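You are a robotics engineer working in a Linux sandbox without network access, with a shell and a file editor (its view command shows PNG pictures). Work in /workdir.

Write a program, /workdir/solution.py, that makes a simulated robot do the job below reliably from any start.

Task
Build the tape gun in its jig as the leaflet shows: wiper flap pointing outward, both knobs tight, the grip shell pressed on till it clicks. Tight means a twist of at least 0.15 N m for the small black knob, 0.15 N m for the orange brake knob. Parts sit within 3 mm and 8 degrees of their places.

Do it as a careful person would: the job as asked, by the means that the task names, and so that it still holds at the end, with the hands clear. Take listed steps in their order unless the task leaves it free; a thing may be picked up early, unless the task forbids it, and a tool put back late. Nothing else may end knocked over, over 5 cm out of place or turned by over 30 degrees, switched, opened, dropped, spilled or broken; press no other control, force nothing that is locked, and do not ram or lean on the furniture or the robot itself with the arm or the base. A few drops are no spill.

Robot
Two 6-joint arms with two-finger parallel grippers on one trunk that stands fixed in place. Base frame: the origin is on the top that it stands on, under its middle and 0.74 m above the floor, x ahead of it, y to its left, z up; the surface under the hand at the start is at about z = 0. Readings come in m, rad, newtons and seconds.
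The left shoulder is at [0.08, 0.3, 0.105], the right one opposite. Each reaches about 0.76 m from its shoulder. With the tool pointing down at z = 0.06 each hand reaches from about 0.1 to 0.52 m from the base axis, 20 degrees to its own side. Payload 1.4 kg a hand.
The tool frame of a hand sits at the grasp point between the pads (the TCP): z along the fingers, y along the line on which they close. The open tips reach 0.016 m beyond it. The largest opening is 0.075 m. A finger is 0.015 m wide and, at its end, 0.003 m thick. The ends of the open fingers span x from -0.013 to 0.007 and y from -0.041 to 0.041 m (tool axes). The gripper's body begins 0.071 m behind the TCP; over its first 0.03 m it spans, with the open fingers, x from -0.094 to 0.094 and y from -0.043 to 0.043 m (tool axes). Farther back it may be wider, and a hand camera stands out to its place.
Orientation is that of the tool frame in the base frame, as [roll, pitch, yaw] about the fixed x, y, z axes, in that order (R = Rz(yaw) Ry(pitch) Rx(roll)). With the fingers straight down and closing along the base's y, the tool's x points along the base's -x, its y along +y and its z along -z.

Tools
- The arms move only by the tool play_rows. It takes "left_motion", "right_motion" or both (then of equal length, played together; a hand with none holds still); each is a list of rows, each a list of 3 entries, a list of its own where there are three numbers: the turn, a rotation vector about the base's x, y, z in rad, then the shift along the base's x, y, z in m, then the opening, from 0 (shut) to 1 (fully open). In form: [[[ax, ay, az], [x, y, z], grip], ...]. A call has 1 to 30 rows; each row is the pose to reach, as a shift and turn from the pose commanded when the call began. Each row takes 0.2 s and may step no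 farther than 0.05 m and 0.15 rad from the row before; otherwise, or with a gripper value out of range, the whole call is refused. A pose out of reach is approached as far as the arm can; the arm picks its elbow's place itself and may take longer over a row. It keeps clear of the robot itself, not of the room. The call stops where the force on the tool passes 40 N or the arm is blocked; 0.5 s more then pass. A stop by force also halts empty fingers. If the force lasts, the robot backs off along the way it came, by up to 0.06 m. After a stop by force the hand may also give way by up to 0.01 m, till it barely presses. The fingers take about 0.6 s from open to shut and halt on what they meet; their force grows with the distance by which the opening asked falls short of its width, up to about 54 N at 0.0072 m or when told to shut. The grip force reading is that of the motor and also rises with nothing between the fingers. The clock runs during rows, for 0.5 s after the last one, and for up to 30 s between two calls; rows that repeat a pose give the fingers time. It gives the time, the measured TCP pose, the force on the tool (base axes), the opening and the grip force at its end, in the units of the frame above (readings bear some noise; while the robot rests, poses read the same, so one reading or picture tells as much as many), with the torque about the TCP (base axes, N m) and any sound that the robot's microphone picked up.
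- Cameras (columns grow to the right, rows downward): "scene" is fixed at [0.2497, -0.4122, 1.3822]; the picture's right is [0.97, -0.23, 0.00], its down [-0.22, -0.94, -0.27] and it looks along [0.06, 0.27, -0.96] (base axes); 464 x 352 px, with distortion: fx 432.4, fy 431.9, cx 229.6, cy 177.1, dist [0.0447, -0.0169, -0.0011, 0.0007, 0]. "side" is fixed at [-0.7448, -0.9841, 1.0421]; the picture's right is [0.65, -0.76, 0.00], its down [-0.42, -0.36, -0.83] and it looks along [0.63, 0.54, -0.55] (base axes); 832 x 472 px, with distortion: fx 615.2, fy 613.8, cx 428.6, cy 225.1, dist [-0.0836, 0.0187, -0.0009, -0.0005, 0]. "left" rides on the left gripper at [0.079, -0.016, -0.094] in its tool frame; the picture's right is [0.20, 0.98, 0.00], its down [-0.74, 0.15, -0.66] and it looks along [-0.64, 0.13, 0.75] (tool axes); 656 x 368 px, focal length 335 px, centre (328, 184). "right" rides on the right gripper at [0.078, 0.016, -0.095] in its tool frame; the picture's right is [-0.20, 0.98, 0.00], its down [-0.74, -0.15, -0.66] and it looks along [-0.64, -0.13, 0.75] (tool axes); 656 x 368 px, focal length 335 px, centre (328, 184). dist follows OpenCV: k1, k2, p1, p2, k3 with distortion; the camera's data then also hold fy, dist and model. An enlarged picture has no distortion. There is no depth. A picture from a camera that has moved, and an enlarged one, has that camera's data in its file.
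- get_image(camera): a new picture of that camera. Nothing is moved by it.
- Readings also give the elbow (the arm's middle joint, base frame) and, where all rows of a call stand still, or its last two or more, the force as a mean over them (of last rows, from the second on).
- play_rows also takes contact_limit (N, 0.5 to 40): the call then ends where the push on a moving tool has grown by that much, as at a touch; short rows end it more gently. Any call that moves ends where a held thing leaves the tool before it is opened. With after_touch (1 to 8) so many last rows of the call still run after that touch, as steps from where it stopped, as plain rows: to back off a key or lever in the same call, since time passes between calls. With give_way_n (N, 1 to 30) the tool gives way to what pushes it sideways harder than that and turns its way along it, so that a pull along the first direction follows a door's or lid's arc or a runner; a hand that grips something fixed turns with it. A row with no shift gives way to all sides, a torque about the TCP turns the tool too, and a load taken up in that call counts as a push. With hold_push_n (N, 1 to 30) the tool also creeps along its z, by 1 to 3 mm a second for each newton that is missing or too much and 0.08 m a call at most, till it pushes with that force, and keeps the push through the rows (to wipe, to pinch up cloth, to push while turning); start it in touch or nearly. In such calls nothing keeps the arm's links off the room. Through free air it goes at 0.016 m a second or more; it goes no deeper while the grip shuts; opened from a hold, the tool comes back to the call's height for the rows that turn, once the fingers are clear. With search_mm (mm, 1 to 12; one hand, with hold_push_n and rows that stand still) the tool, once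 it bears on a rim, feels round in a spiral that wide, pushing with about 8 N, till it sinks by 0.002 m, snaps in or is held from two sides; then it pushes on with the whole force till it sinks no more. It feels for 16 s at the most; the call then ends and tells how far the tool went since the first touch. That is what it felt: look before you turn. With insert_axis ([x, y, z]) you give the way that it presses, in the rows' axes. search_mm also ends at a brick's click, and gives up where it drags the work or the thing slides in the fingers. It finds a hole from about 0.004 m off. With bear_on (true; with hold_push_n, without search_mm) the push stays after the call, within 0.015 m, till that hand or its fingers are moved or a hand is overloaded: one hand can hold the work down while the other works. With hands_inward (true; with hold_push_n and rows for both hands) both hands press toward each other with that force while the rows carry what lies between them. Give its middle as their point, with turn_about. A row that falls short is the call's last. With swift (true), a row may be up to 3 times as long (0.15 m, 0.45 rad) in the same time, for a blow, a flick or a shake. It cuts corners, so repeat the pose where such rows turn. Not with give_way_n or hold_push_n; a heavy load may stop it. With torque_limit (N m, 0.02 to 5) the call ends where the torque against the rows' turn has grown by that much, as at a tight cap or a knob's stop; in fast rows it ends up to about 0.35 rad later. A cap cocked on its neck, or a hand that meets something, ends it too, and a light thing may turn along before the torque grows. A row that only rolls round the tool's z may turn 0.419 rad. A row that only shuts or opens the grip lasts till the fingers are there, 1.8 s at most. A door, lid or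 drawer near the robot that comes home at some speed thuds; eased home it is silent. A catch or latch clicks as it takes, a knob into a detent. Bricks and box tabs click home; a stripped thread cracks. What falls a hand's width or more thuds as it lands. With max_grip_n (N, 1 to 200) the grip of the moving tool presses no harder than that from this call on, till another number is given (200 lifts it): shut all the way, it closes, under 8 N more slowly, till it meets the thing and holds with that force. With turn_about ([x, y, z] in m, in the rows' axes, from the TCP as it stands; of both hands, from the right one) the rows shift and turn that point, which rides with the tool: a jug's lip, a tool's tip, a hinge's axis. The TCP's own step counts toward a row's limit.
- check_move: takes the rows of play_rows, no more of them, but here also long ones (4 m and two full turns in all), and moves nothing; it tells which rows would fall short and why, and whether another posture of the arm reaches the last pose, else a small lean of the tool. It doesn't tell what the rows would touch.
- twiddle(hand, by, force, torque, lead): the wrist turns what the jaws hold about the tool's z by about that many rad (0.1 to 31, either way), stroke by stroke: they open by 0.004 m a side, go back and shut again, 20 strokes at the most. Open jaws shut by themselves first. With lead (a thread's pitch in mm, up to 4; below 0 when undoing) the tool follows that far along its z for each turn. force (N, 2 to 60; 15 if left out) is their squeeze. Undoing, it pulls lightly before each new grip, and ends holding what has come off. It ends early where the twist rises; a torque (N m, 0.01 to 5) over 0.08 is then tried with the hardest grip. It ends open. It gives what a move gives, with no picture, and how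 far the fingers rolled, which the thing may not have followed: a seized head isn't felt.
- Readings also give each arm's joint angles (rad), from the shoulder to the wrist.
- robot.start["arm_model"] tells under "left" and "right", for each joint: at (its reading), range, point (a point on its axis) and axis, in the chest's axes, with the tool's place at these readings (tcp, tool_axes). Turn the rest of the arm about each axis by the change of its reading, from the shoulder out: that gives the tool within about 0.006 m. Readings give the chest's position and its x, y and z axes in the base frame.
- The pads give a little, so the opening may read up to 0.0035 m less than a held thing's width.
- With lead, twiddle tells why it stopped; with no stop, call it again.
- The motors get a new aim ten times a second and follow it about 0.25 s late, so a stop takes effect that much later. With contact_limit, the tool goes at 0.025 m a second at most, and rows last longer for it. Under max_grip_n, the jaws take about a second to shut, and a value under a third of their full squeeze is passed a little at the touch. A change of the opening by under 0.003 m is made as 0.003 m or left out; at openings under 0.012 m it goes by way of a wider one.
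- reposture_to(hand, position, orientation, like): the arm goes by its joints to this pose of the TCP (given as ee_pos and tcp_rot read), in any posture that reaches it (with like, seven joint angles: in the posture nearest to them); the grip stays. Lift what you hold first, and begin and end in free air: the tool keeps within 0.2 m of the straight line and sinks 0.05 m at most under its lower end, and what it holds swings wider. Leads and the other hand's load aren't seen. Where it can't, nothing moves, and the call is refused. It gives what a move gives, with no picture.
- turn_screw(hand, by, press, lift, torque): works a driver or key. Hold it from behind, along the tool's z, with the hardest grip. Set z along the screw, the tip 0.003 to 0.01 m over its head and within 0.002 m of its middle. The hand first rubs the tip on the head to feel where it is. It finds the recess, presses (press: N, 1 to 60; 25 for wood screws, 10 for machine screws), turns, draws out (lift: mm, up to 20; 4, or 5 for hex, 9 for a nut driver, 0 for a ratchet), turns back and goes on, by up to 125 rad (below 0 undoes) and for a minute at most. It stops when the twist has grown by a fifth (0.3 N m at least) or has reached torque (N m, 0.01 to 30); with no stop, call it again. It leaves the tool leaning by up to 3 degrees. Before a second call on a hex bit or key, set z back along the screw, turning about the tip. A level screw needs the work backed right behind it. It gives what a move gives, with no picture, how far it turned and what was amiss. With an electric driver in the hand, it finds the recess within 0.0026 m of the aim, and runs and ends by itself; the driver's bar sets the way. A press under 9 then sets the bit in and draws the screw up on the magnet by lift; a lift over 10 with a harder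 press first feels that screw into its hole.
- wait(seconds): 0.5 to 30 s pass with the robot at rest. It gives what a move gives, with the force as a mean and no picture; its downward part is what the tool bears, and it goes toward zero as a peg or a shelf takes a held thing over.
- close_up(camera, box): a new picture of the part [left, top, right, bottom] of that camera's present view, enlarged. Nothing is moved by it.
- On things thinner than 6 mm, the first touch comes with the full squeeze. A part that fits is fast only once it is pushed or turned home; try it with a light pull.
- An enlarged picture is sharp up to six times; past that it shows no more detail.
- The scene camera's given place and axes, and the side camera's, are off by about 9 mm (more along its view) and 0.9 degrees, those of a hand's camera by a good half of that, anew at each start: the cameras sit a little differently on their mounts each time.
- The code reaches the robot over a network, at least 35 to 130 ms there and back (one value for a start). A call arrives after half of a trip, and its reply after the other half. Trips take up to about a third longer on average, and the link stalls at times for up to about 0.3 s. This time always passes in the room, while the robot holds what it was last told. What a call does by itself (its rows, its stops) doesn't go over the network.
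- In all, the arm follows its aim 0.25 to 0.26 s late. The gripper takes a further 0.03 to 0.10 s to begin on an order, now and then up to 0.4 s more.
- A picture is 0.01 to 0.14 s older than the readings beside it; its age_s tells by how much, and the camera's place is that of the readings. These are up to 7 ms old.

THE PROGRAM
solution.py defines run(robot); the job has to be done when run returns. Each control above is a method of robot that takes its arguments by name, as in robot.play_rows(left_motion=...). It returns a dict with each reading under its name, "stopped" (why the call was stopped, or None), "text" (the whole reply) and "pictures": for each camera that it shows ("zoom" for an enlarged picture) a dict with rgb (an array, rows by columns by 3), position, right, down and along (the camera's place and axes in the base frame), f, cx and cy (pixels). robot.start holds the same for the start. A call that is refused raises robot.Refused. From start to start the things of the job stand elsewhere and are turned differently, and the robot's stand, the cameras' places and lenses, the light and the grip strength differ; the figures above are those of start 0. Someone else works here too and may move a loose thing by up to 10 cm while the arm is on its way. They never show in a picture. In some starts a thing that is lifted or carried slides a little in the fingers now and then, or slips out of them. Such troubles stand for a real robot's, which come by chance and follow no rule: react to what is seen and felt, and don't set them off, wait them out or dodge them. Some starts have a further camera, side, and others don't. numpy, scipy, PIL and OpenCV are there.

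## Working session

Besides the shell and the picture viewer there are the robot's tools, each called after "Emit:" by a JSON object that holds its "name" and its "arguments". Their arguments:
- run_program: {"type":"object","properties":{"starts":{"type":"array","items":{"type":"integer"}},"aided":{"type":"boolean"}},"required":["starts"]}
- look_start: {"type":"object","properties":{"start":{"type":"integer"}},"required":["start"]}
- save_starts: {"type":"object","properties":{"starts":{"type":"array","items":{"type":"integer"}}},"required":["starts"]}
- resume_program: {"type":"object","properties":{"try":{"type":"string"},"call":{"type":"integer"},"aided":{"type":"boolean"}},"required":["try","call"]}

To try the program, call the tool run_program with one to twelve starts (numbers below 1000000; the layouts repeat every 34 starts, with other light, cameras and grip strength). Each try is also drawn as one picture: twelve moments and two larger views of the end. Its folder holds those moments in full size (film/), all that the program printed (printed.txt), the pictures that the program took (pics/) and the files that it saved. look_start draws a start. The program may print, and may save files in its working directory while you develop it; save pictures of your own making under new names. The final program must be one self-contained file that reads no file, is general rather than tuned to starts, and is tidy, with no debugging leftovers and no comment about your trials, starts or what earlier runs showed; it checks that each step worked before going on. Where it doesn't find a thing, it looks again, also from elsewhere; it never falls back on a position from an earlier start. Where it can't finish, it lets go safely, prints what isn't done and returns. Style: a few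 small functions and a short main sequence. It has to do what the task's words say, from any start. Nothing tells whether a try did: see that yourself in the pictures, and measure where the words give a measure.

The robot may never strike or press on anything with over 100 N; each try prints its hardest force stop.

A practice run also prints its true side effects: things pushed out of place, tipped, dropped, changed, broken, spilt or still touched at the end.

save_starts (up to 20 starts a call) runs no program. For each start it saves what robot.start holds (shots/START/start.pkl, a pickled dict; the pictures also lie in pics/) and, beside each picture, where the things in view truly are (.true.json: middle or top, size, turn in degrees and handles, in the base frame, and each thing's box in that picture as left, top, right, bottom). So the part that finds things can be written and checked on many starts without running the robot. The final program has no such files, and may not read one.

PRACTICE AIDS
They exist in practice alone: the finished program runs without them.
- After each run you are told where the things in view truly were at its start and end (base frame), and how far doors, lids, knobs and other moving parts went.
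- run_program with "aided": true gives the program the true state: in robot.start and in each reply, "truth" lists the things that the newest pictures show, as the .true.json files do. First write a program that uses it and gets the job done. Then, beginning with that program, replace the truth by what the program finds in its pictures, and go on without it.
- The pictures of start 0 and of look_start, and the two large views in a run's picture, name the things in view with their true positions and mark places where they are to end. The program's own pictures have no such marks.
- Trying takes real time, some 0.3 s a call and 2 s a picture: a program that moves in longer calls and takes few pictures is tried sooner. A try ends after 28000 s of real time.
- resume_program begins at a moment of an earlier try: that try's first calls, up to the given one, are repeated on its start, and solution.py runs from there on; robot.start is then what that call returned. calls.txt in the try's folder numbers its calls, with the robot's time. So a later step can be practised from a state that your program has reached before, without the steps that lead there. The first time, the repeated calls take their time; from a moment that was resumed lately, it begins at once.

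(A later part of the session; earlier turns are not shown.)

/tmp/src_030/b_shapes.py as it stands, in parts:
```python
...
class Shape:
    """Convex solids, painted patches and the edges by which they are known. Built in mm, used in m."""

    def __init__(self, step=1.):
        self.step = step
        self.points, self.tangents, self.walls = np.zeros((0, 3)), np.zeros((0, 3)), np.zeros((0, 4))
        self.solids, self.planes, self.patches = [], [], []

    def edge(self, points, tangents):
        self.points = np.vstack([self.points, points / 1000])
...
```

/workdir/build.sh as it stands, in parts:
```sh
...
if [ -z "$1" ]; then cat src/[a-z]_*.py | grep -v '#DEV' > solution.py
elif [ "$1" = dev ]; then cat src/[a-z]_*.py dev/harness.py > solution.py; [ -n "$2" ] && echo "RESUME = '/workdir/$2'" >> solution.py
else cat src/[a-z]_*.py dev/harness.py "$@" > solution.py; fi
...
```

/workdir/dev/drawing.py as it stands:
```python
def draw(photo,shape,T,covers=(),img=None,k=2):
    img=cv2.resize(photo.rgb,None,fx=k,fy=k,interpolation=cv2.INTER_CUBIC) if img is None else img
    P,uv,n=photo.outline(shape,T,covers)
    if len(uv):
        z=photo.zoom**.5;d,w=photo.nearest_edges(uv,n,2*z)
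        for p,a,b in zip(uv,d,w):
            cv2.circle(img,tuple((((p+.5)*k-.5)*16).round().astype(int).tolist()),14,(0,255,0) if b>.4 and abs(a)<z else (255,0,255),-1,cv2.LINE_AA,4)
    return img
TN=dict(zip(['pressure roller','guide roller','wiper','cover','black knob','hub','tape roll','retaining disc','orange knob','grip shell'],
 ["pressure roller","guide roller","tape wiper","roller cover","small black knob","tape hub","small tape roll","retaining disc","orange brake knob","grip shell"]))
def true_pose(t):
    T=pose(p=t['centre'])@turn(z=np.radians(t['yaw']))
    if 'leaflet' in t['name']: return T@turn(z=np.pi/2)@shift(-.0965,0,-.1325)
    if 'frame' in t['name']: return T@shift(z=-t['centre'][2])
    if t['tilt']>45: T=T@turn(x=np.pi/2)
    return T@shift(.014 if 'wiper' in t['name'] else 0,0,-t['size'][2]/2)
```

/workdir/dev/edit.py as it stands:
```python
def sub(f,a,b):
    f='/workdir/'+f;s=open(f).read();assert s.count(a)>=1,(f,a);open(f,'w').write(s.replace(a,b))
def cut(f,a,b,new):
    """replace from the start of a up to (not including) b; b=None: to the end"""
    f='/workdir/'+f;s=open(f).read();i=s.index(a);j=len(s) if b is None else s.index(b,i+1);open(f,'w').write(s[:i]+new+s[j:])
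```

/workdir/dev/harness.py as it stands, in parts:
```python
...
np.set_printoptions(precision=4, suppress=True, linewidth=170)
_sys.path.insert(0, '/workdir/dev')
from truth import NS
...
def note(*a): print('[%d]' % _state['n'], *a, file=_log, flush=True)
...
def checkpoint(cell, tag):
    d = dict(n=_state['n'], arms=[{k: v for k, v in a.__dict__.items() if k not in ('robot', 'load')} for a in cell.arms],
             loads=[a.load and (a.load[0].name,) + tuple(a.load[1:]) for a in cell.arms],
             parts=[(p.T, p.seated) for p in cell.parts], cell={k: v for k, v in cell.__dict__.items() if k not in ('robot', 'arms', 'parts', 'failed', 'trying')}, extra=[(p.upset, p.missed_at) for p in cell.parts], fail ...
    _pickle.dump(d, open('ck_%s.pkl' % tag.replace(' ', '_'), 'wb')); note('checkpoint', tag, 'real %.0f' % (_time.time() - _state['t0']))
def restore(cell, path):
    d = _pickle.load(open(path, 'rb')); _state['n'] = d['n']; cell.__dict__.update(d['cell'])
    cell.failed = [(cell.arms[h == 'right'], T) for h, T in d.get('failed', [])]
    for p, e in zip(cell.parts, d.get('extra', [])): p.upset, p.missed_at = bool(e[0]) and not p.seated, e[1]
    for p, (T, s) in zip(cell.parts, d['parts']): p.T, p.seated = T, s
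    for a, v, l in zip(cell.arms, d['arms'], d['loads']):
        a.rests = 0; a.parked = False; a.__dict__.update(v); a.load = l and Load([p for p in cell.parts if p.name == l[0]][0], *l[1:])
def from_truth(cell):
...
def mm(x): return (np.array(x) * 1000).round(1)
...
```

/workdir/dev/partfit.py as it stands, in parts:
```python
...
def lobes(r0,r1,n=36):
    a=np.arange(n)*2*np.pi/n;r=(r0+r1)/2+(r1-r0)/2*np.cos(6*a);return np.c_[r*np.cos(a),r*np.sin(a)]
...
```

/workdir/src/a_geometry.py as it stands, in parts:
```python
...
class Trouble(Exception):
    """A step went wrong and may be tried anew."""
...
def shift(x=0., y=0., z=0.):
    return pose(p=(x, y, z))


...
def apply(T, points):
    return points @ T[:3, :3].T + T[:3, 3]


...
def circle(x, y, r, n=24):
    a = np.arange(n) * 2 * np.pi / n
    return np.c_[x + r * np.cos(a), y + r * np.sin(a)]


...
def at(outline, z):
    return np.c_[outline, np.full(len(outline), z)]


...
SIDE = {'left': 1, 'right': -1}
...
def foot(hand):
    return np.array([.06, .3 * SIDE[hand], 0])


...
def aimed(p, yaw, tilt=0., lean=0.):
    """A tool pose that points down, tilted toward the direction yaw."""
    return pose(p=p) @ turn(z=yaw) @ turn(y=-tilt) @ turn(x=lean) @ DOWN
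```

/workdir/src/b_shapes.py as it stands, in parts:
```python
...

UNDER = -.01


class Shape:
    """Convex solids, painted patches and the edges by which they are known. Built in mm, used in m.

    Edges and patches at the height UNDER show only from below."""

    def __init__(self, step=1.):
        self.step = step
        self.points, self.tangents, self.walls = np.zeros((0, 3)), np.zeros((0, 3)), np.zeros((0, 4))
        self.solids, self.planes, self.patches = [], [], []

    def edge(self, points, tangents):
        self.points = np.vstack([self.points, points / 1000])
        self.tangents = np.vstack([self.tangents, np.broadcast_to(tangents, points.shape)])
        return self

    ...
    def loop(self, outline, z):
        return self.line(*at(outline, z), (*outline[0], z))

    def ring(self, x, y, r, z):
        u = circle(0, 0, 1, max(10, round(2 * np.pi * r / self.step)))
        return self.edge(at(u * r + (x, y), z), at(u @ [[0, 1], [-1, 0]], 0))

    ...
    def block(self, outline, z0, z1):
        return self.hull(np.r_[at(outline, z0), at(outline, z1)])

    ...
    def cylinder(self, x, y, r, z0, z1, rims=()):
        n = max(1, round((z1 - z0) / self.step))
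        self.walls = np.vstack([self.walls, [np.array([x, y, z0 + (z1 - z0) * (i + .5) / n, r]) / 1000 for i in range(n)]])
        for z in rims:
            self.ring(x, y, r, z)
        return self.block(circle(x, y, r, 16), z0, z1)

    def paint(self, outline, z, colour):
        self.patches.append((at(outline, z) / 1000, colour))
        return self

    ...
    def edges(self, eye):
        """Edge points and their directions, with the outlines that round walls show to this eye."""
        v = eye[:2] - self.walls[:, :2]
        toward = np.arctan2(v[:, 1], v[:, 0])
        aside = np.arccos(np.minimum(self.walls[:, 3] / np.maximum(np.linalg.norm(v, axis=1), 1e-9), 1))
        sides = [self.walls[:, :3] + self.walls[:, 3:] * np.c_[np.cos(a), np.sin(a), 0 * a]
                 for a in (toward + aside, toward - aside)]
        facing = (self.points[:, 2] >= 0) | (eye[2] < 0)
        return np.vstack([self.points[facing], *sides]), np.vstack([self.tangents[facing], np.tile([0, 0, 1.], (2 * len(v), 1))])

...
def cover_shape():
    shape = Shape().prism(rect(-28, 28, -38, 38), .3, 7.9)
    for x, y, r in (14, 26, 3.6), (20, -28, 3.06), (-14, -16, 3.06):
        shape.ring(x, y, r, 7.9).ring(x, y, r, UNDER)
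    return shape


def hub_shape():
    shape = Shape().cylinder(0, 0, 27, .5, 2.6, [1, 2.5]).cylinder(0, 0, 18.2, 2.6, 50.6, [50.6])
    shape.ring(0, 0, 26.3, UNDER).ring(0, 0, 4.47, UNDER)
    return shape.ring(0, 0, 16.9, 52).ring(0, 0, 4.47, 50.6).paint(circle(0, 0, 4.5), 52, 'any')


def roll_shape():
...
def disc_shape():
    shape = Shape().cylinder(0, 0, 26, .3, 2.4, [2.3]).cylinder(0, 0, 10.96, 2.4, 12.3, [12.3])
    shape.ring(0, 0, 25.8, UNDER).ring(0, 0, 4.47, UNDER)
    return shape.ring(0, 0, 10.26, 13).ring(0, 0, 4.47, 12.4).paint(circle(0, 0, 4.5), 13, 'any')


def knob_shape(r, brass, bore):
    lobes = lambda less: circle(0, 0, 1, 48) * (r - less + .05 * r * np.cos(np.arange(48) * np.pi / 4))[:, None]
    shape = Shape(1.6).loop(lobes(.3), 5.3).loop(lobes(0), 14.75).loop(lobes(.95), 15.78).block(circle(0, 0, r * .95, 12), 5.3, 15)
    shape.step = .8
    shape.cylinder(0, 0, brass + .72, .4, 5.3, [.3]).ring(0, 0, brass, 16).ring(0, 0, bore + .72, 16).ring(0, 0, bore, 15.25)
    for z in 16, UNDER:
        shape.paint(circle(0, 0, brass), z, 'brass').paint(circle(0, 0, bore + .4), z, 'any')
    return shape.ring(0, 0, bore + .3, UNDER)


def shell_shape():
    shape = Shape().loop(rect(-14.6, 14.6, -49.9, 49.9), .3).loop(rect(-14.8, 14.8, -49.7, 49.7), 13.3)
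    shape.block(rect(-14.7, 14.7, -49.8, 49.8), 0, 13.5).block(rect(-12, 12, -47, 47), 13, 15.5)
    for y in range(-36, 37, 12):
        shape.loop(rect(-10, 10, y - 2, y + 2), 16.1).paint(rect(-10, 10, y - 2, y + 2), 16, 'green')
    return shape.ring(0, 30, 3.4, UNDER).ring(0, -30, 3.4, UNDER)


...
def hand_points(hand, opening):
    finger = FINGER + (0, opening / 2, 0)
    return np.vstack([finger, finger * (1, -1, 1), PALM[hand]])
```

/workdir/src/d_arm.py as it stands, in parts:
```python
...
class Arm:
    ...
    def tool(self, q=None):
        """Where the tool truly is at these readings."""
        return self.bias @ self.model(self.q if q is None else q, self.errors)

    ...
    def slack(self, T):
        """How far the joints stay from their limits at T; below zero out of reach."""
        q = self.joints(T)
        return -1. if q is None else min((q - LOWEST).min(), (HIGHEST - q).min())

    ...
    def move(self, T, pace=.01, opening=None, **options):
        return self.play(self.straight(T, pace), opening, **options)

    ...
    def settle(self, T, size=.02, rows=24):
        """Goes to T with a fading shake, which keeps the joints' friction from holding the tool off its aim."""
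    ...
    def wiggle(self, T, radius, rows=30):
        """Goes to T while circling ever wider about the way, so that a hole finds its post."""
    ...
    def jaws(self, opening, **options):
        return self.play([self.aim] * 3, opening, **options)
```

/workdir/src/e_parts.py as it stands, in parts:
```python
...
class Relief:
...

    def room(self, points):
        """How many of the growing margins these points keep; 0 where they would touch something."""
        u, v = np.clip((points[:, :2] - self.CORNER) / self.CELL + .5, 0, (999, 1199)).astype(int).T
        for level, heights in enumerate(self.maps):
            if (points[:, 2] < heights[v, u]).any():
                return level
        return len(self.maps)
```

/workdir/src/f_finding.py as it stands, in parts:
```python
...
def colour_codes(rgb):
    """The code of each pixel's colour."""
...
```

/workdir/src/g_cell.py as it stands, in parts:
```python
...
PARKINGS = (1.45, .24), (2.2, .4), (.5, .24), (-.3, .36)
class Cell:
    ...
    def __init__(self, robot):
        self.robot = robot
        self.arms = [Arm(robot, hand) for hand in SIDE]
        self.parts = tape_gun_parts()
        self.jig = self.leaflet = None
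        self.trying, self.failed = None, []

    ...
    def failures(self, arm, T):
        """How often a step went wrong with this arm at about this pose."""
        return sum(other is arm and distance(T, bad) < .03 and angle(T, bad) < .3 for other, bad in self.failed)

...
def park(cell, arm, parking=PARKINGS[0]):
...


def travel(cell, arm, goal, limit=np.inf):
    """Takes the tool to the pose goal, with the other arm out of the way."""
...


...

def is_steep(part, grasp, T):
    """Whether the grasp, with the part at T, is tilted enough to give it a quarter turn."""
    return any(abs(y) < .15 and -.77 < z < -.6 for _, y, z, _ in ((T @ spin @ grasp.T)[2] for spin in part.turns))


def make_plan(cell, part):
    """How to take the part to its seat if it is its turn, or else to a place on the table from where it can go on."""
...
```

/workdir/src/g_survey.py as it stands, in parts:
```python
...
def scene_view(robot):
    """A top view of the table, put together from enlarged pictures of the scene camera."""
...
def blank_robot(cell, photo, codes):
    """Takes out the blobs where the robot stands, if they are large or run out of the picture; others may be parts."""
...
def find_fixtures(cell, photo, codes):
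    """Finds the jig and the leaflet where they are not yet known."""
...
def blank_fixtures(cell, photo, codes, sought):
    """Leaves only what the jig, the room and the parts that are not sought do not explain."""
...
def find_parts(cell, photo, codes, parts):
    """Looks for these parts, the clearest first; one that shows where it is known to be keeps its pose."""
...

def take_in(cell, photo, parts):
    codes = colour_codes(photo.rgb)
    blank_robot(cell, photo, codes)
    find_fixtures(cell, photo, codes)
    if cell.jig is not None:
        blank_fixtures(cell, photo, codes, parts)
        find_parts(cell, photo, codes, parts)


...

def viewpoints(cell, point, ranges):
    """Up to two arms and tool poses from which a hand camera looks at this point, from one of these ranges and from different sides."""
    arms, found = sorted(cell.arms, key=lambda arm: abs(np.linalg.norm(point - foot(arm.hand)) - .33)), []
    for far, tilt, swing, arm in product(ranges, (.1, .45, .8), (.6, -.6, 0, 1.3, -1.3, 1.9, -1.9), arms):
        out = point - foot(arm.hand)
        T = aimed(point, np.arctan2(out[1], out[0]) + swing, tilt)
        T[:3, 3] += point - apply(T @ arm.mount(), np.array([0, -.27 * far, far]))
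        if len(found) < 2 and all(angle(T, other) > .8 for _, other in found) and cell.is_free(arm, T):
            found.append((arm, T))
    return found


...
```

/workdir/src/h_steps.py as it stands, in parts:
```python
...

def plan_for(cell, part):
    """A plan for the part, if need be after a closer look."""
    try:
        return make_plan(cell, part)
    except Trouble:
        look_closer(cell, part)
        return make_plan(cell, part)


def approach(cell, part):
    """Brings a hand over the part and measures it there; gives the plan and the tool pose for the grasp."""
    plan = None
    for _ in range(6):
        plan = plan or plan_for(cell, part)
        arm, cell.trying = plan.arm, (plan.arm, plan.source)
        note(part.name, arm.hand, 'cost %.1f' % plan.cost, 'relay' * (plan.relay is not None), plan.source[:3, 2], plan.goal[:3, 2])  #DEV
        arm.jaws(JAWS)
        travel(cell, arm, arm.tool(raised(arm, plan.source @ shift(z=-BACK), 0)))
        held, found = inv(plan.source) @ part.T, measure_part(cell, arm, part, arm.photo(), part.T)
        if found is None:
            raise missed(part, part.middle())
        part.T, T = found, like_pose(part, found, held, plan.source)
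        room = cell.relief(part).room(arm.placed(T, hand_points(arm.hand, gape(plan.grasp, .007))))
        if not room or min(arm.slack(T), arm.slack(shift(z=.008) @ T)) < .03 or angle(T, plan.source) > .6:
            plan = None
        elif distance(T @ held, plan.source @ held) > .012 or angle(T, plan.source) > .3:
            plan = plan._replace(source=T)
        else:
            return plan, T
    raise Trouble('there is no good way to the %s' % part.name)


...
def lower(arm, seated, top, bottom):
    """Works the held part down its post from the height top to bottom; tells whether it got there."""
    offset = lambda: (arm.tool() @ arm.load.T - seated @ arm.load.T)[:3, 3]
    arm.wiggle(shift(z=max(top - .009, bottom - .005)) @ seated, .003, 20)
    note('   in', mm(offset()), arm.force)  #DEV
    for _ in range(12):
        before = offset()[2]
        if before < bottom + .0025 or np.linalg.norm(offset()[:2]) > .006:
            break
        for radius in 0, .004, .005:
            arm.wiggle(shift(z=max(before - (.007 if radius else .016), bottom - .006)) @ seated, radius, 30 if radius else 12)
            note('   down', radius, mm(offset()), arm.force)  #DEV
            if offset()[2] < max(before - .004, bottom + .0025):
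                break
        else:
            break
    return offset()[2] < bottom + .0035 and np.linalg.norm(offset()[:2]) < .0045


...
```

```bash
cd /workdir && python3 - <<'E'
import sys;sys.path.insert(0,'dev')
from edit import *
f='src/b_shapes.py'
sub(f,"UNDER = -.01\n","ABOVE, BELOW = 1, -1\n")
sub(f,'''Built in mm, used in m.

    Edges and patches at the height UNDER show only from below."""''','''Built in mm, used in m."""''')
sub(f,"        self.step = step\n","        self.step, self.side, self.sides = step, 0, np.zeros(0)\n")
sub(f,"""    def edge(self, points, tangents):
""",'''    def only_from(self, side):
        """The edges that follow show only from ABOVE or from BELOW."""
        self.side = side
        return self

    def edge(self, points, tangents):
        self.sides = np.r_[self.sides, np.full(len(points), self.side)]
''')
sub(f,"facing = (self.points[:, 2] >= 0) | (eye[2] < 0)","facing = self.sides * eye[2] >= 0")
sub(f,"""        shape.ring(x, y, r, 7.9).ring(x, y, r, UNDER)
""","""        shape.only_from(ABOVE).ring(x, y, r, 7.9).only_from(BELOW).ring(x, y, r, 0)
""")
sub(f,"""    shape.ring(0, 0, 26.3, UNDER).ring(0, 0, 4.47, UNDER)
    return shape.ring(0, 0, 16.9, 52).ring(0, 0, 4.47, 50.6).paint(circle(0, 0, 4.5), 52, 'any')
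""","""    shape.ring(0, 0, 16.9, 52).ring(0, 0, 4.47, 50.6).paint(circle(0, 0, 4.5), 52, 'any')
    return shape.only_from(BELOW).ring(0, 0, 26.3, 0).ring(0, 0, 4.47, 0)
""")
sub(f,"""    shape.ring(0, 0, 25.8, UNDER).ring(0, 0, 4.47, UNDER)
    return shape.ring(0, 0, 10.26, 13).ring(0, 0, 4.47, 12.4).paint(circle(0, 0, 4.5), 13, 'any')
""","""    shape.ring(0, 0, 10.26, 13).ring(0, 0, 4.47, 12.4).paint(circle(0, 0, 4.5), 13, 'any')
    return shape.only_from(BELOW).ring(0, 0, 25.8, 0).ring(0, 0, 4.47, 0)
""")
cut(f,"    shape = Shape(1.6).loop(lobes(.3), 5.3)","def shell_shape",'''    shape = Shape(1.6).loop(lobes(0), 14.75).loop(lobes(.95), 15.78).block(circle(0, 0, r * .95, 12), 5.3, 15)
    shape.only_from(BELOW).loop(lobes(.95), 5).loop(lobes(0), 6).only_from(ABOVE).loop(lobes(.3), 5.3)
    shape.step = .8
    shape.cylinder(0, 0, brass + .72, .4, 5.3, [.3]).ring(0, 0, brass, 16).ring(0, 0, bore + .72, 16).ring(0, 0, bore, 15.25)
    shape.only_from(BELOW).ring(0, 0, brass + .72, .72).ring(0, 0, brass, 0).ring(0, 0, bore + .72, 0).ring(0, 0, bore, .72)
    for z in 0, 16:
        shape.paint(circle(0, 0, brass), z, 'brass').paint(circle(0, 0, bore + .4), z, 'any')
    return shape


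''')
sub(f,"return shape.ring(0, 30, 3.4, UNDER).ring(0, -30, 3.4, UNDER)","return shape.only_from(BELOW).ring(0, 30, 3.4, 0).ring(0, -30, 3.4, 0)")
E
grep -n UNDER src/*.py; grep -n "\.edges(\|\.points\|tangents" dev/drawing.py; sed -n '/^def shell_shape/,/^BASE/p' src/b_shapes.py
```

```text
def shell_shape():
    shape = Shape().loop(rect(-14.6, 14.6, -49.9, 49.9), .3).loop(rect(-14.8, 14.8, -49.7, 49.7), 13.3)
    shape.block(rect(-14.7, 14.7, -49.8, 49.8), 0, 13.5).block(rect(-12, 12, -47, 47), 13, 15.5)
    for y in range(-36, 37, 12):
        shape.loop(rect(-10, 10, y - 2, y + 2), 16.1).paint(rect(-10, 10, y - 2, y + 2), 16, 'green')
    return shape.only_from(BELOW).ring(0, 30, 3.4, 0).ring(0, -30, 3.4, 0)


BASE, FRAME, STAND = base_shape(), frame_shape(), stand_shape()
```

```bash
cd /workdir && grep -H "held thing left" runs/*/log.txt | cut -c1-110; python3 - <<'E'
import sys;sys.path.insert(0,'/workdir/dev')
from edit import *
f='src/e_parts.py'
cut(f,"    def room(self, points):","@@END@@" if 0 else "        return len(self.maps)\n",'''    def hits(self, points, level=0):
        u, v = np.clip((points[:, :2] - self.CORNER) / self.CELL + .5, 0, (999, 1199)).astype(int).T
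        return points[:, 2] < self.maps[level][v, u]

    def room(self, points):
        """How many of the growing margins these points keep; 0 where they would touch something."""
        points = points[self.hits(points, -1)]
        for level in range(len(self.maps)):
            if self.hits(points, level).any():
                return level
''')
f='src/g_cell.py'
sub(f,"def is_steep(",'''def slides(cell, part):
    """The shifts by which the part can slide over the table, those first that end in the most room."""
    relief, skin, middle = cell.relief(part), apply(part.T, part.skin) + (0, 0, .003), part.middle() * (1, 1, 0)
    around, found = at(np.vstack([circle(0, 0, r) for r in (.02, .04, .06, .09, .12)]), .001), []
    for direction in at(circle(0, 0, 1), 0):
        free = lambda length: relief.hits(skin + length * direction).sum() <= relief.hits(skin).sum() * (1 - length / .04) * (length < .04)
        found += [length * direction for length in takewhile(free, np.arange(.01, .12, .01)) if length > .025]
    unhandy = lambda p: min(abs(np.linalg.norm(p - foot(hand)) - .33) for hand in SIDE)
    return sorted(found, key=lambda way: relief.hits(around + middle + way).mean() + 2 * unhandy(middle + way) + np.linalg.norm(way) / 2)


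def drag_plan(cell, part):
    """An arm, a tool pose with the shut fingertips on top of the part, and a shift toward more room."""
    relief, middle = cell.relief(part), part.middle()
    top = max(apply(part.T, part.skin), key=lambda p: p[2] - .3 * np.linalg.norm((p - middle)[:2]))
    for way, tilt, swing, arm in product(slides(cell, part)[::3], (.1, .4, .7, 1.), (0, .7, -.7, 1.4, -1.4), cell.arms):
        out = top - foot(arm.hand)
        T = aimed(top, np.arctan2(out[1], out[0]) + swing, tilt) @ shift(z=-.015)
        poses = [shift(*way * t + (0, 0, z)) @ T for t in (0, .5, 1) for z in (0, .025)]
        if not cell.failures(arm, T) and all(arm.slack(P) > .05 for P in poses):
            placed = np.vstack([arm.placed(P, hand_points(arm.hand, 0)) for P in poses])
            if placed[:, 2].min() > 0 and relief.room(placed):
                return arm, T, way
    raise Trouble('no hand can get at the %s' % part.name)


def is_steep(''')
sub(f,"        self.jig = self.leaflet = None\n","        self.jig = self.leaflet = self.calm = None\n")
f='src/h_steps.py'
cut(f,"def plan_for(","def approach(",'''def drag(cell, part):
    """Slides the part toward more room, with the shut fingertips lightly on its top."""
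    arm, T, way = drag_plan(cell, part)
    cell.trying, part.upset = (arm, T), True
    note('drag', arm.hand, mm(T[:3, 3]), T[:3, 2], mm(way))  #DEV
    arm.jaws(0, max_grip_n=20)
    travel(cell, arm, shift(z=.025) @ T)
    arm.settle(shift(z=.006) @ T)
    arm.wiggle(shift(z=-.008) @ T, 0, 12)
    note('   on', mm((arm.tool() - T)[:3, 3]), arm.force)  #DEV
    arm.move(shift(*way - (0, 0, .008)) @ T, .004)
    note('   dragged', mm((arm.tool() - T)[:3, 3]), arm.force)  #DEV
    arm.move(shift(z=.03) @ arm.tool())


def plan_for(cell, part):
    """A plan for the part, if need be after a closer look. Where there is none, the part is slid elsewhere."""
    for remedy in look_closer, drag:
        try:
            return make_plan(cell, part)
        except Trouble:
            remedy(cell, part)
    raise Trouble('the %s lay where no grasp could take it' % part.name)


''')
f='src/g_survey.py'
cut(f,"def take_in(","def viewpoints(",'''def changed(photo, before):
    """Where two top views of the scene camera differ."""
    ratio = cv2.blur(np.log((photo.rgb + np.float32(12)) / (before.rgb + np.float32(12))), (3, 3))
    return abs(ratio - np.median(ratio[photo.rgb.any(2)][::9], axis=0)).max(2) > .3


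def take_in(cell, photo, parts, before=None):
    """Finds these parts in a top view; also on the jig, where the view differs from the one before."""
    codes = colour_codes(photo.rgb)
    blank_robot(cell, photo, codes)
    find_fixtures(cell, photo, codes)
    if cell.jig is not None:
        new = 0 if before is None else codes * changed(photo, before)
        blank_fixtures(cell, photo, codes, parts)
        find_parts(cell, photo, codes | new, parts)


def survey(cell):
    """Brings the places of the loose parts up to date, with the arms parked in turn elsewhere while something is missing."""
    loose = [part for part in cell.parts if not part.seated]
    upset = any(part.upset for part in loose)
    for parking in PARKINGS:
        for arm in cell.arms:
            park(cell, arm, parking)
        photo = scene_view(cell.robot)
        take_in(cell, photo, loose, cell.calm if upset else None)
        if not upset and parking == PARKINGS[0]:
            cell.calm = photo
        if cell.leaflet is not None and all(part.T is not None for part in loose):
            return
    if cell.leaflet is None:
        raise Trouble('the jig and its leaflet are not in view')


''')
sub('src/z_main.py',"range(12)","range(15)")
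sub('dev/harness.py',"'failed', 'trying')","'failed', 'trying', 'calm')")
sub('dev/harness.py',"a.rests = 0; a.parked = False;","a.rests = 0; a.parked = False; a.offsets = [];")
E
tail -14 src/e_parts.py
```

```text
runs/020_start10/log.txt:[368]    stopped: stopped in row 2 (left hand): the held thing left the tool; the com
runs/020_start10/log.txt:[369] 200 -1.0 lag [ 2.9  1.1 -1.   0.1 -0.2  0.6] m 0.04 o 0.0 true [0. 0. 0.] yaw 1
runs/029_start85/log.txt:[86]    stopped: stopped in row 5 (left hand): the held thing left the tool; the comm
runs/030_start115/log.txt:[199]    stopped: stopped in row 12 (right hand): the held thing left the tool; the 
runs/031_start138/log.txt:[606]    stopped: stopped in row 6 (right hand): the held thing left the tool; the c
runs/036_start162/log.txt:[450]    stopped: stopped in row 6 (left hand): the held thing left the tool; the co

    def hits(self, points, level=0):
        u, v = np.clip((points[:, :2] - self.CORNER) / self.CELL + .5, 0, (999, 1199)).astype(int).T
        return points[:, 2] < self.maps[level][v, u]

    def room(self, points):
        """How many of the growing margins these points keep; 0 where they would touch something."""
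        points = points[self.hits(points, -1)]
        for level in range(len(self.maps)):
            if self.hits(points, level).any():
                return level
        return len(self.maps)
```

```bash
cd /workdir && ls && wc -l src/*.py && cat build.sh && ls dev && ls runs | tail -30
```

```text
__pycache__
build.sh
ck
dev
pics
runs
shots
solution.py
src
start0
view
  145 src/a_geometry.py
  220 src/b_shapes.py
  117 src/c_vision.py
  193 src/d_arm.py
  157 src/e_parts.py
  117 src/f_finding.py
  338 src/g_cell.py
  160 src/g_survey.py
  371 src/h_steps.py
  103 src/z_main.py
 1921 total
#!/bin/bash
# build.sh -> final solution (no dev lines);  build.sh dev [checkpoint] -> logging build;  build.sh dev/x.py -> experiment
cd /workdir
if [ -z "$1" ]; then cat src/[a-z]_*.py | grep -v '#DEV' > solution.py
elif [ "$1" = dev ]; then cat src/[a-z]_*.py dev/harness.py > solution.py; [ -n "$2" ] && echo "RESUME = '/workdir/$2'" >> solution.py
else cat src/[a-z]_*.py dev/harness.py "$@" > solution.py; fi
python3 -m py_compile solution.py && wc -l solution.py
__pycache__
bundle.py
cal10.pkl
calls.py
ck.py
dims.py
drawing.py
edit.py
exp1.py
exp2.py
exp3.py
exp4.py
fingerfit.py
fits.py
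flipdbg.py
flipdbg2.py
flips.py
guard.py
harness.py
ins.py
jigfit.pkl
jigfit2.pkl
jigmodel.py
jigposes.pkl
kin.py
kin0.py
kincal.py
knobfit.py
lg.sh
lib.py
logger.py
mc.py
mont.py
moved.py
offline.py
partfit.py
plans.py
refit.py
t.py
t2.py
table.py
truth.py
util.py
vis.py
x1.py
x2.py
x3.py
x4.py
x5.py
x6.py
x7.py
x_138.py
x_drop.py
031_start138
031_start140
031_start141
031_start143
031_start144
031_start146
031_start147
031_start153
031_start154
031_start159
031_start167
032_start138
033_start138
034_start138
035_start150
035_start151
035_start155
035_start157
036_start158
036_start160
036_start161
036_start162
036_start163
036_start164
036_start165
036_start166
036_start168
036_start169
036_start177
036_start188
```

```bash
cd /workdir && cat src/a_*.py src/b_*.py
```

```text
"""Builds the tape gun in its jig.

The scene camera finds the things. Each arm calibrates itself on the jig with its hand camera, and
each part is measured on the table and again in the fingers before it goes on its post.
Poses are 4 x 4 matrices in a world that is tied to the jig, with the table at z = 0.
"""
from collections import namedtuple
from itertools import product, takewhile

import cv2
import numpy as np
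from scipy.spatial import ConvexHull
from scipy.spatial.transform import Rotation


class Trouble(Exception):
    """A step went wrong and may be tried anew."""


# ---------------------------------------------------------------- geometry

def rot(vector):
    return cv2.Rodrigues(np.array(vector, float))[0]


def rotvec(R):
    v = np.array([R[2, 1] - R[1, 2], R[0, 2] - R[2, 0], R[1, 0] - R[0, 1]]) / 2
    sin, cos = np.linalg.norm(v), (np.trace(R) - 1) / 2
    return v * np.arctan2(sin, cos) / max(sin, 1e-12) if cos > -.9 else Rotation.from_matrix(R).as_rotvec()


def pose(R=np.eye(3), p=(0, 0, 0)):
    T = np.eye(4)
    T[:3, :3], T[:3, 3] = R, p
    return T


def shift(x=0., y=0., z=0.):
    return pose(p=(x, y, z))


def turn(x=0., y=0., z=0.):
    return pose(rot((x, y, z)))


def inv(T):
    return pose(T[:3, :3].T, -T[:3, :3].T @ T[:3, 3])


def apply(T, points):
    return points @ T[:3, :3].T + T[:3, 3]


def twist(x):
    return pose(rot(x[3:]), x[:3])


def untwist(T):
    return np.concatenate([T[:3, 3], rotvec(T[:3, :3])])


def adjoint(T):
    R = T[:3, :3]
    return np.block([[R, np.cross(T[:3, 3], R.T).T], [np.zeros((3, 3)), R]])


def weights(*sigmas):
    return np.diag(1 / np.array(sigmas) ** 2)


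def distance(A, B):
    return np.linalg.norm(A[:3, 3] - B[:3, 3])


def angle(A, B):
    return np.linalg.norm(rotvec(A[:3, :3].T @ B[:3, :3]))


def circle(x, y, r, n=24):
    a = np.arange(n) * 2 * np.pi / n
    return np.c_[x + r * np.cos(a), y + r * np.sin(a)]


def rect(x0, x1, y0, y1):
    return np.array([[x0, y0], [x1, y0], [x1, y1], [x0, y1]], float)


def at(outline, z):
    return np.c_[outline, np.full(len(outline), z)]


# ---------------------------------------------------------------- kinematics

SIDE = {'left': 1, 'right': -1}
DOWN = pose(np.diag([-1., 1, -1]))
PIVOTS = np.array([[0, 0, 0], [.02, 0, .105], [.02, 0, .369], [.265, 0, .429], [.265, 0, .355], [.265, 0, .355]])
AXES = np.array([[0, 0, 1.], [0, 1, 0], [0, 1, 0], [0, 1, 0], [1, 0, 0], [0, 0, 1]])
LOWEST = np.array([-2.58, -1.535, -1.535, -3.106, -1.535, -2.059])
HIGHEST = np.array([2.58, 2.059, 1.483, -.035, 1.535, 2.059])
MOUNT = {'left': twist([.0778, -.0162, -.0949, -.5996, -.4877, 1.3037]),
         'right': twist([.0779, .016, -.0959, -.5149, -.6324, 1.6898])}


def foot(hand):
    return np.array([.06, .3 * SIDE[hand], 0])


def forward(hand, q):
    R, p = np.eye(3), foot(hand)
    for pivot, axis, a in zip(PIVOTS, AXES, q):
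        turned = R @ rot(axis * a)
        R, p = turned, p + (R - turned) @ pivot
    return pose(R @ DOWN[:3, :3], p + R @ (.221, 0, .1888))


def inverse(hand, T):
    """The six joint angles for a tool pose, or None beyond the arm's length."""
    x, z = T[:3, 0], T[:3, 2]
    v = T[:3, 3] - .1662 * z - .044 * x - foot(hand) - (0, 0, .105)
    q1 = np.arctan2(v[1], v[0])
    back = rot((0, 0, -q1))
    v, x, z = back @ v, back @ x, back @ z
    q5, pitch = np.arcsin(min(1, max(-1, z[1]))), np.arctan2(-z[0], -z[2])
    r, h = v[0] - .02 + .074 * np.sin(pitch), v[2] + .074 * np.cos(pitch)
    a, b, d = .264, np.hypot(.245, .06), np.hypot(r, h)
    if not .05 < d < a + b - .006:
        return None
    q2 = np.arctan2(r, h) - np.arccos((a * a + d * d - b * b) / (2 * a * d))
    q3 = np.pi - np.arccos((a * a + b * b - d * d) / (2 * a * b)) - np.arctan2(.245, .06)
    x = -(rot((0, pitch, 0)) @ rot((q5, 0, 0))).T @ x
    return np.array([q1, q2, q3, pitch - q2 - q3, q5, np.arctan2(x[1], x[0])])


def gravity(q):
    """The torques that the arm's weight puts on its joints."""
    wrist = -1.49 * np.sin(q[1] + q[2] + q[3])
    elbow = wrist + 4.48 * np.cos(q[1] + q[2]) + 1.3 * np.sin(q[1] + q[2])
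    return np.array([0, elbow + 7.68 * np.sin(q[1]), elbow, wrist, 0, 0])


def aimed(p, yaw, tilt=0., lean=0.):
    """A tool pose that points down, tilted toward the direction yaw."""
    return pose(p=p) @ turn(z=yaw) @ turn(y=-tilt) @ turn(x=lean) @ DOWN


# ---------------------------------------------------------------- shapes

ABOVE, BELOW = 1, -1


class Shape:
    """Convex solids, painted patches and the edges by which they are known. Built in mm, used in m."""

    def __init__(self, step=1.):
        self.step, self.side, self.sides = step, 0, np.zeros(0)
        self.points, self.tangents, self.walls = np.zeros((0, 3)), np.zeros((0, 3)), np.zeros((0, 4))
        self.solids, self.planes, self.patches = [], [], []

    def only_from(self, side):
        """The edges that follow show only from ABOVE or from BELOW."""
        self.side = side
        return self

    def edge(self, points, tangents):
        self.sides = np.r_[self.sides, np.full(len(points), self.side)]
        self.points = np.vstack([self.points, points / 1000])
        self.tangents = np.vstack([self.tangents, np.broadcast_to(tangents, points.shape)])
        return self

    def line(self, *corners):
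        for a, b in zip(np.array(corners, float), np.array(corners[1:], float)):
            length = np.linalg.norm(b - a)
            n = max(1, round(length / self.step))
            self.edge(a + np.outer((np.arange(n) + .5) / n, b - a), (b - a) / length)
        return self

    def loop(self, outline, z):
        return self.line(*at(outline, z), (*outline[0], z))

    def ring(self, x, y, r, z):
        u = circle(0, 0, 1, max(10, round(2 * np.pi * r / self.step)))
        return self.edge(at(u * r + (x, y), z), at(u @ [[0, 1], [-1, 0]], 0))

    def hull(self, corners):
        self.solids.append(np.array(corners, float) / 1000)
        self.planes.append(np.unique(ConvexHull(self.solids[-1]).equations.round(7), axis=0))
        return self

    def block(self, outline, z0, z1):
        return self.hull(np.r_[at(outline, z0), at(outline, z1)])

    def prism(self, outline, z0, z1):
        for x, y in outline:
            self.line((x, y, z0), (x, y, z1))
        return self.loop(outline, z0).loop(outline, z1).block(outline, z0, z1)

    def cylinder(self, x, y, r, z0, z1, rims=()):
        n = max(1, round((z1 - z0) / self.step))
        self.walls = np.vstack([self.walls, [np.array([x, y, z0 + (z1 - z0) * (i + .5) / n, r]) / 1000 for i in range(n)]])
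        for z in rims:
            self.ring(x, y, r, z)
        return self.block(circle(x, y, r, 16), z0, z1)

    def paint(self, outline, z, colour):
        self.patches.append((at(outline, z) / 1000, colour))
        return self

    def join(self, other):
        self.edge(other.points * 1000, other.tangents)
        self.walls = np.vstack([self.walls, other.walls])
        self.solids, self.planes, self.patches = self.solids + other.solids, self.planes + other.planes, self.patches + other.patches
        return self

    def edges(self, eye):
        """Edge points and their directions, with the outlines that round walls show to this eye."""
        v = eye[:2] - self.walls[:, :2]
        toward = np.arctan2(v[:, 1], v[:, 0])
        aside = np.arccos(np.minimum(self.walls[:, 3] / np.maximum(np.linalg.norm(v, axis=1), 1e-9), 1))
        sides = [self.walls[:, :3] + self.walls[:, 3:] * np.c_[np.cos(a), np.sin(a), 0 * a]
                 for a in (toward + aside, toward - aside)]
        facing = self.sides * eye[2] >= 0
        return np.vstack([self.points[facing], *sides]), np.vstack([self.tangents[facing], np.tile([0, 0, 1.], (2 * len(v), 1))])

    def hides(self, points, eye, grow=-.00025):
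        hidden = np.zeros(len(points), bool)
        for planes in self.planes:
            near, far = points @ planes[:, :3].T + planes[:, 3] - grow, planes[:, :3] @ eye + planes[:, 3] - grow
            t = near / np.where(near == far, 1e-12, near - far)
            enter = np.where(near > 0, np.where(far > 0, 2, t), 0).max(1)
            hidden |= enter < np.where((near <= 0) & (far > 0), t, 1).min(1)
        return hidden

    def contains(self, points, grow=0.):
        return np.any([(points @ p[:, :3].T + p[:, 3]).max(1) < grow for p in self.planes], axis=0)

    def skin(self, spacing):
        """Points spread over the surface."""
        points = []
        for corners in self.solids:
            for triangle in corners[ConvexHull(corners).simplices]:
                n = int(np.ptp(triangle, axis=0).max() / spacing * 2) + 1
                points.append(np.array([(i, j, n - i - j) for i in range(n + 1) for j in range(n + 1 - i)]) / n @ triangle)
        points = np.vstack(points)
        first = np.unique(np.round(points / spacing), axis=0, return_index=True)[1]
        return np.vstack([points[first], *self.solids])


def finger_shape(opening, sides=(-1, 1)):
    shape = Shape(1.5)
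    sections = [(15, -7.5, 6.2, 2.6), (-14, -27.5, 6.6, 7.1), (-40, -47, 7, 17.5), (-68, -94, 8, 25)]
    outline = [(7, 17.45, -40), (6.5, 7.07, -13.8), (6.17, 2.31, 13.9), (5.16, -.13, 14), (-7, 0, 13.9), (-37, 0, -27)]
    for side in sides:
        shape.line(*[(x, side * (y + opening * 500), z) for x, y, z in outline])
        for pair in zip(sections, sections[1:]):
            shape.hull(np.vstack([at(rect(x0, x1, side * opening * 500, side * (y + opening * 500)), z) for z, x0, x1, y in pair]))
    return shape


def palm_shape(hand):
    y = -16 * SIDE[hand]
    camera = (105, -103), (98, -86), (83, -81), (62, -100), (83, -124), (98, -119)
    shape = Shape().block(rect(-94, 10, -50, 50), -215, -68).block(rect(0, 70, y - 12, y + 12), -125, -88)
    return shape.hull([(x, y + side, z) for x, z in camera for side in (-20, 20)])


def base_shape():
    shape = Shape(4.5).loop(rect(-93.4, 95.3, -115.4, 118.6), 11.5).block(rect(-93.4, 95.3, -115.4, 118.6), 0, 11.5)
    shape.step = 3.
    for x, y in (79.3, 62), (5.8, 105.6), (-39.2, 105.7), (.7, 6.6), (-44.2, 6.5), (-79.7, 58.2), (-79.5, 36.2):
        shape.ring(x, y, 4.6, 16.9).block(circle(x, y, 4.6, 12), 11.5, 16.9)
    for x, y in rect(-84.2, 85.6, -106, 110):
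        shape.ring(x, y, 3.2, 12.5)
    return shape


def frame_shape():
    plate = np.array([(74, 84), (74, 39), (56, 12), (-62, 12), (-74, 24), (-74, 90), (-64, 100), (58, 100)])
    shape = Shape(2.).loop(plate, 15).block(plate, 11.5, 15).paint(plate, 15, 'white').paint(rect(20, 52, -99, 16), 39, 'black')
    shape.cylinder(41, 66, 3.86, 15, 92, [15]).ring(41, 66, 3, 94)
    shape.cylinder(-26, 80, 5.86, 15, 66.9, [15, 66.9]).cylinder(-26, 80, 2.95, 66.9, 86.5).ring(-26, 80, 2, 88.3)
    shape.prism(rect(-62.8, -57.2, 77.2, 82.8), 15, 66.8)
    for x, y in (-54, 38), (-20, 26):
        shape.cylinder(x, y, 3.7, 15, 66.5, [15, 66.5]).cylinder(x, y, 2.3, 66.5, 74)
    shape.step = 3.
    shape.prism(rect(21.9, 49.8, -98.7, 4.8), 25.6, 39).prism(rect(18.9, 53, 4.8, 16.1), 11.5, 55.1)
    for y in -18, -78:
        shape.cylinder(36, y, 2.85, 39, 44.7, [39, 44.7])
    return shape.block(rect(20, 52, -100, 5), 11.5, 25)


def stand_shape():
    """The room that the leaflet and its stand take, from the middle of the leaflet's lower edge."""
    shape = Shape()
    for x in range(0, 134, 8):
        shape.block(rect(x, 195, -210, 210), 0, min(265, 2 * x + 16))
    return shape


def roller_shape(r, chamfer):
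    shape = Shape().cylinder(0, 0, r, chamfer, 50 - chamfer, [chamfer, 50 - chamfer]).ring(0, 0, 4.5 - chamfer / 2, 50 - chamfer)
    return (shape.ring(0, 0, r - chamfer, 50) if chamfer else shape).paint(circle(0, 0, 4.3), 50, 'any')


def wiper_shape():
    shape = Shape().prism(rect(-7.9, 7.9, -7.9, 7.9), 0, 50).prism(rect(-35.6, -7.9, -1.1, 1.1), 0, 50)
    return shape.loop(rect(-3.7, 3.7, -3.7, 3.7), 50).loop(rect(-3.7, 3.7, -3.7, 3.7), 0)


def cover_shape():
    shape = Shape().prism(rect(-28, 28, -38, 38), .3, 7.9)
    for x, y, r in (14, 26, 3.6), (20, -28, 3.06), (-14, -16, 3.06):
        shape.only_from(ABOVE).ring(x, y, r, 7.9).only_from(BELOW).ring(x, y, r, 0)
    return shape


def hub_shape():
    shape = Shape().cylinder(0, 0, 27, .5, 2.6, [1, 2.5]).cylinder(0, 0, 18.2, 2.6, 50.6, [50.6])
    shape.ring(0, 0, 16.9, 52).ring(0, 0, 4.47, 50.6).paint(circle(0, 0, 4.5), 52, 'any')
    return shape.only_from(BELOW).ring(0, 0, 26.3, 0).ring(0, 0, 4.47, 0)


def roll_shape():
    shape = Shape().cylinder(0, 0, 29, .2, 47.5, [.2, 47.5]).ring(0, 0, 18.85, 48).ring(0, 0, 21.24, 48)
    return shape.paint(circle(0, 0, 21.2), 48, 'any')


def disc_shape():
    shape = Shape().cylinder(0, 0, 26, .3, 2.4, [2.3]).cylinder(0, 0, 10.96, 2.4, 12.3, [12.3])
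    shape.ring(0, 0, 10.26, 13).ring(0, 0, 4.47, 12.4).paint(circle(0, 0, 4.5), 13, 'any')
    return shape.only_from(BELOW).ring(0, 0, 25.8, 0).ring(0, 0, 4.47, 0)


def knob_shape(r, brass, bore):
    lobes = lambda less: circle(0, 0, 1, 48) * (r - less + .05 * r * np.cos(np.arange(48) * np.pi / 4))[:, None]
    shape = Shape(1.6).loop(lobes(0), 14.75).loop(lobes(.95), 15.78).block(circle(0, 0, r * .95, 12), 5.3, 15)
    shape.only_from(BELOW).loop(lobes(.95), 5).loop(lobes(0), 6).only_from(ABOVE).loop(lobes(.3), 5.3)
    shape.step = .8
    shape.cylinder(0, 0, brass + .72, .4, 5.3, [.3]).ring(0, 0, brass, 16).ring(0, 0, bore + .72, 16).ring(0, 0, bore, 15.25)
    shape.only_from(BELOW).ring(0, 0, brass + .72, .72).ring(0, 0, brass, 0).ring(0, 0, bore + .72, 0).ring(0, 0, bore, .72)
    for z in 0, 16:
        shape.paint(circle(0, 0, brass), z, 'brass').paint(circle(0, 0, bore + .4), z, 'any')
    return shape


def shell_shape():
    shape = Shape().loop(rect(-14.6, 14.6, -49.9, 49.9), .3).loop(rect(-14.8, 14.8, -49.7, 49.7), 13.3)
    shape.block(rect(-14.7, 14.7, -49.8, 49.8), 0, 13.5).block(rect(-12, 12, -47, 47), 13, 15.5)
    for y in range(-36, 37, 12):
        shape.loop(rect(-10, 10, y - 2, y + 2), 16.1).paint(rect(-10, 10, y - 2, y + 2), 16, 'green')
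    return shape.only_from(BELOW).ring(0, 30, 3.4, 0).ring(0, -30, 3.4, 0)


BASE, FRAME, STAND = base_shape(), frame_shape(), stand_shape()
JIG = Shape().join(BASE).join(FRAME)
WRIST = Shape().block(rect(-94, 39, -32, 32), -203, -132).block(rect(-41, 39, -35, 35), -275, -200)
WRIST_SKIN = WRIST.skin(.02)
FINGER = finger_shape(0, [1]).skin(.0045)
PALM = {hand: palm_shape(hand).skin(.011) for hand in SIDE}


def hand_points(hand, opening):
    finger = FINGER + (0, opening / 2, 0)
    return np.vstack([finger, finger * (1, -1, 1), PALM[hand]])
```

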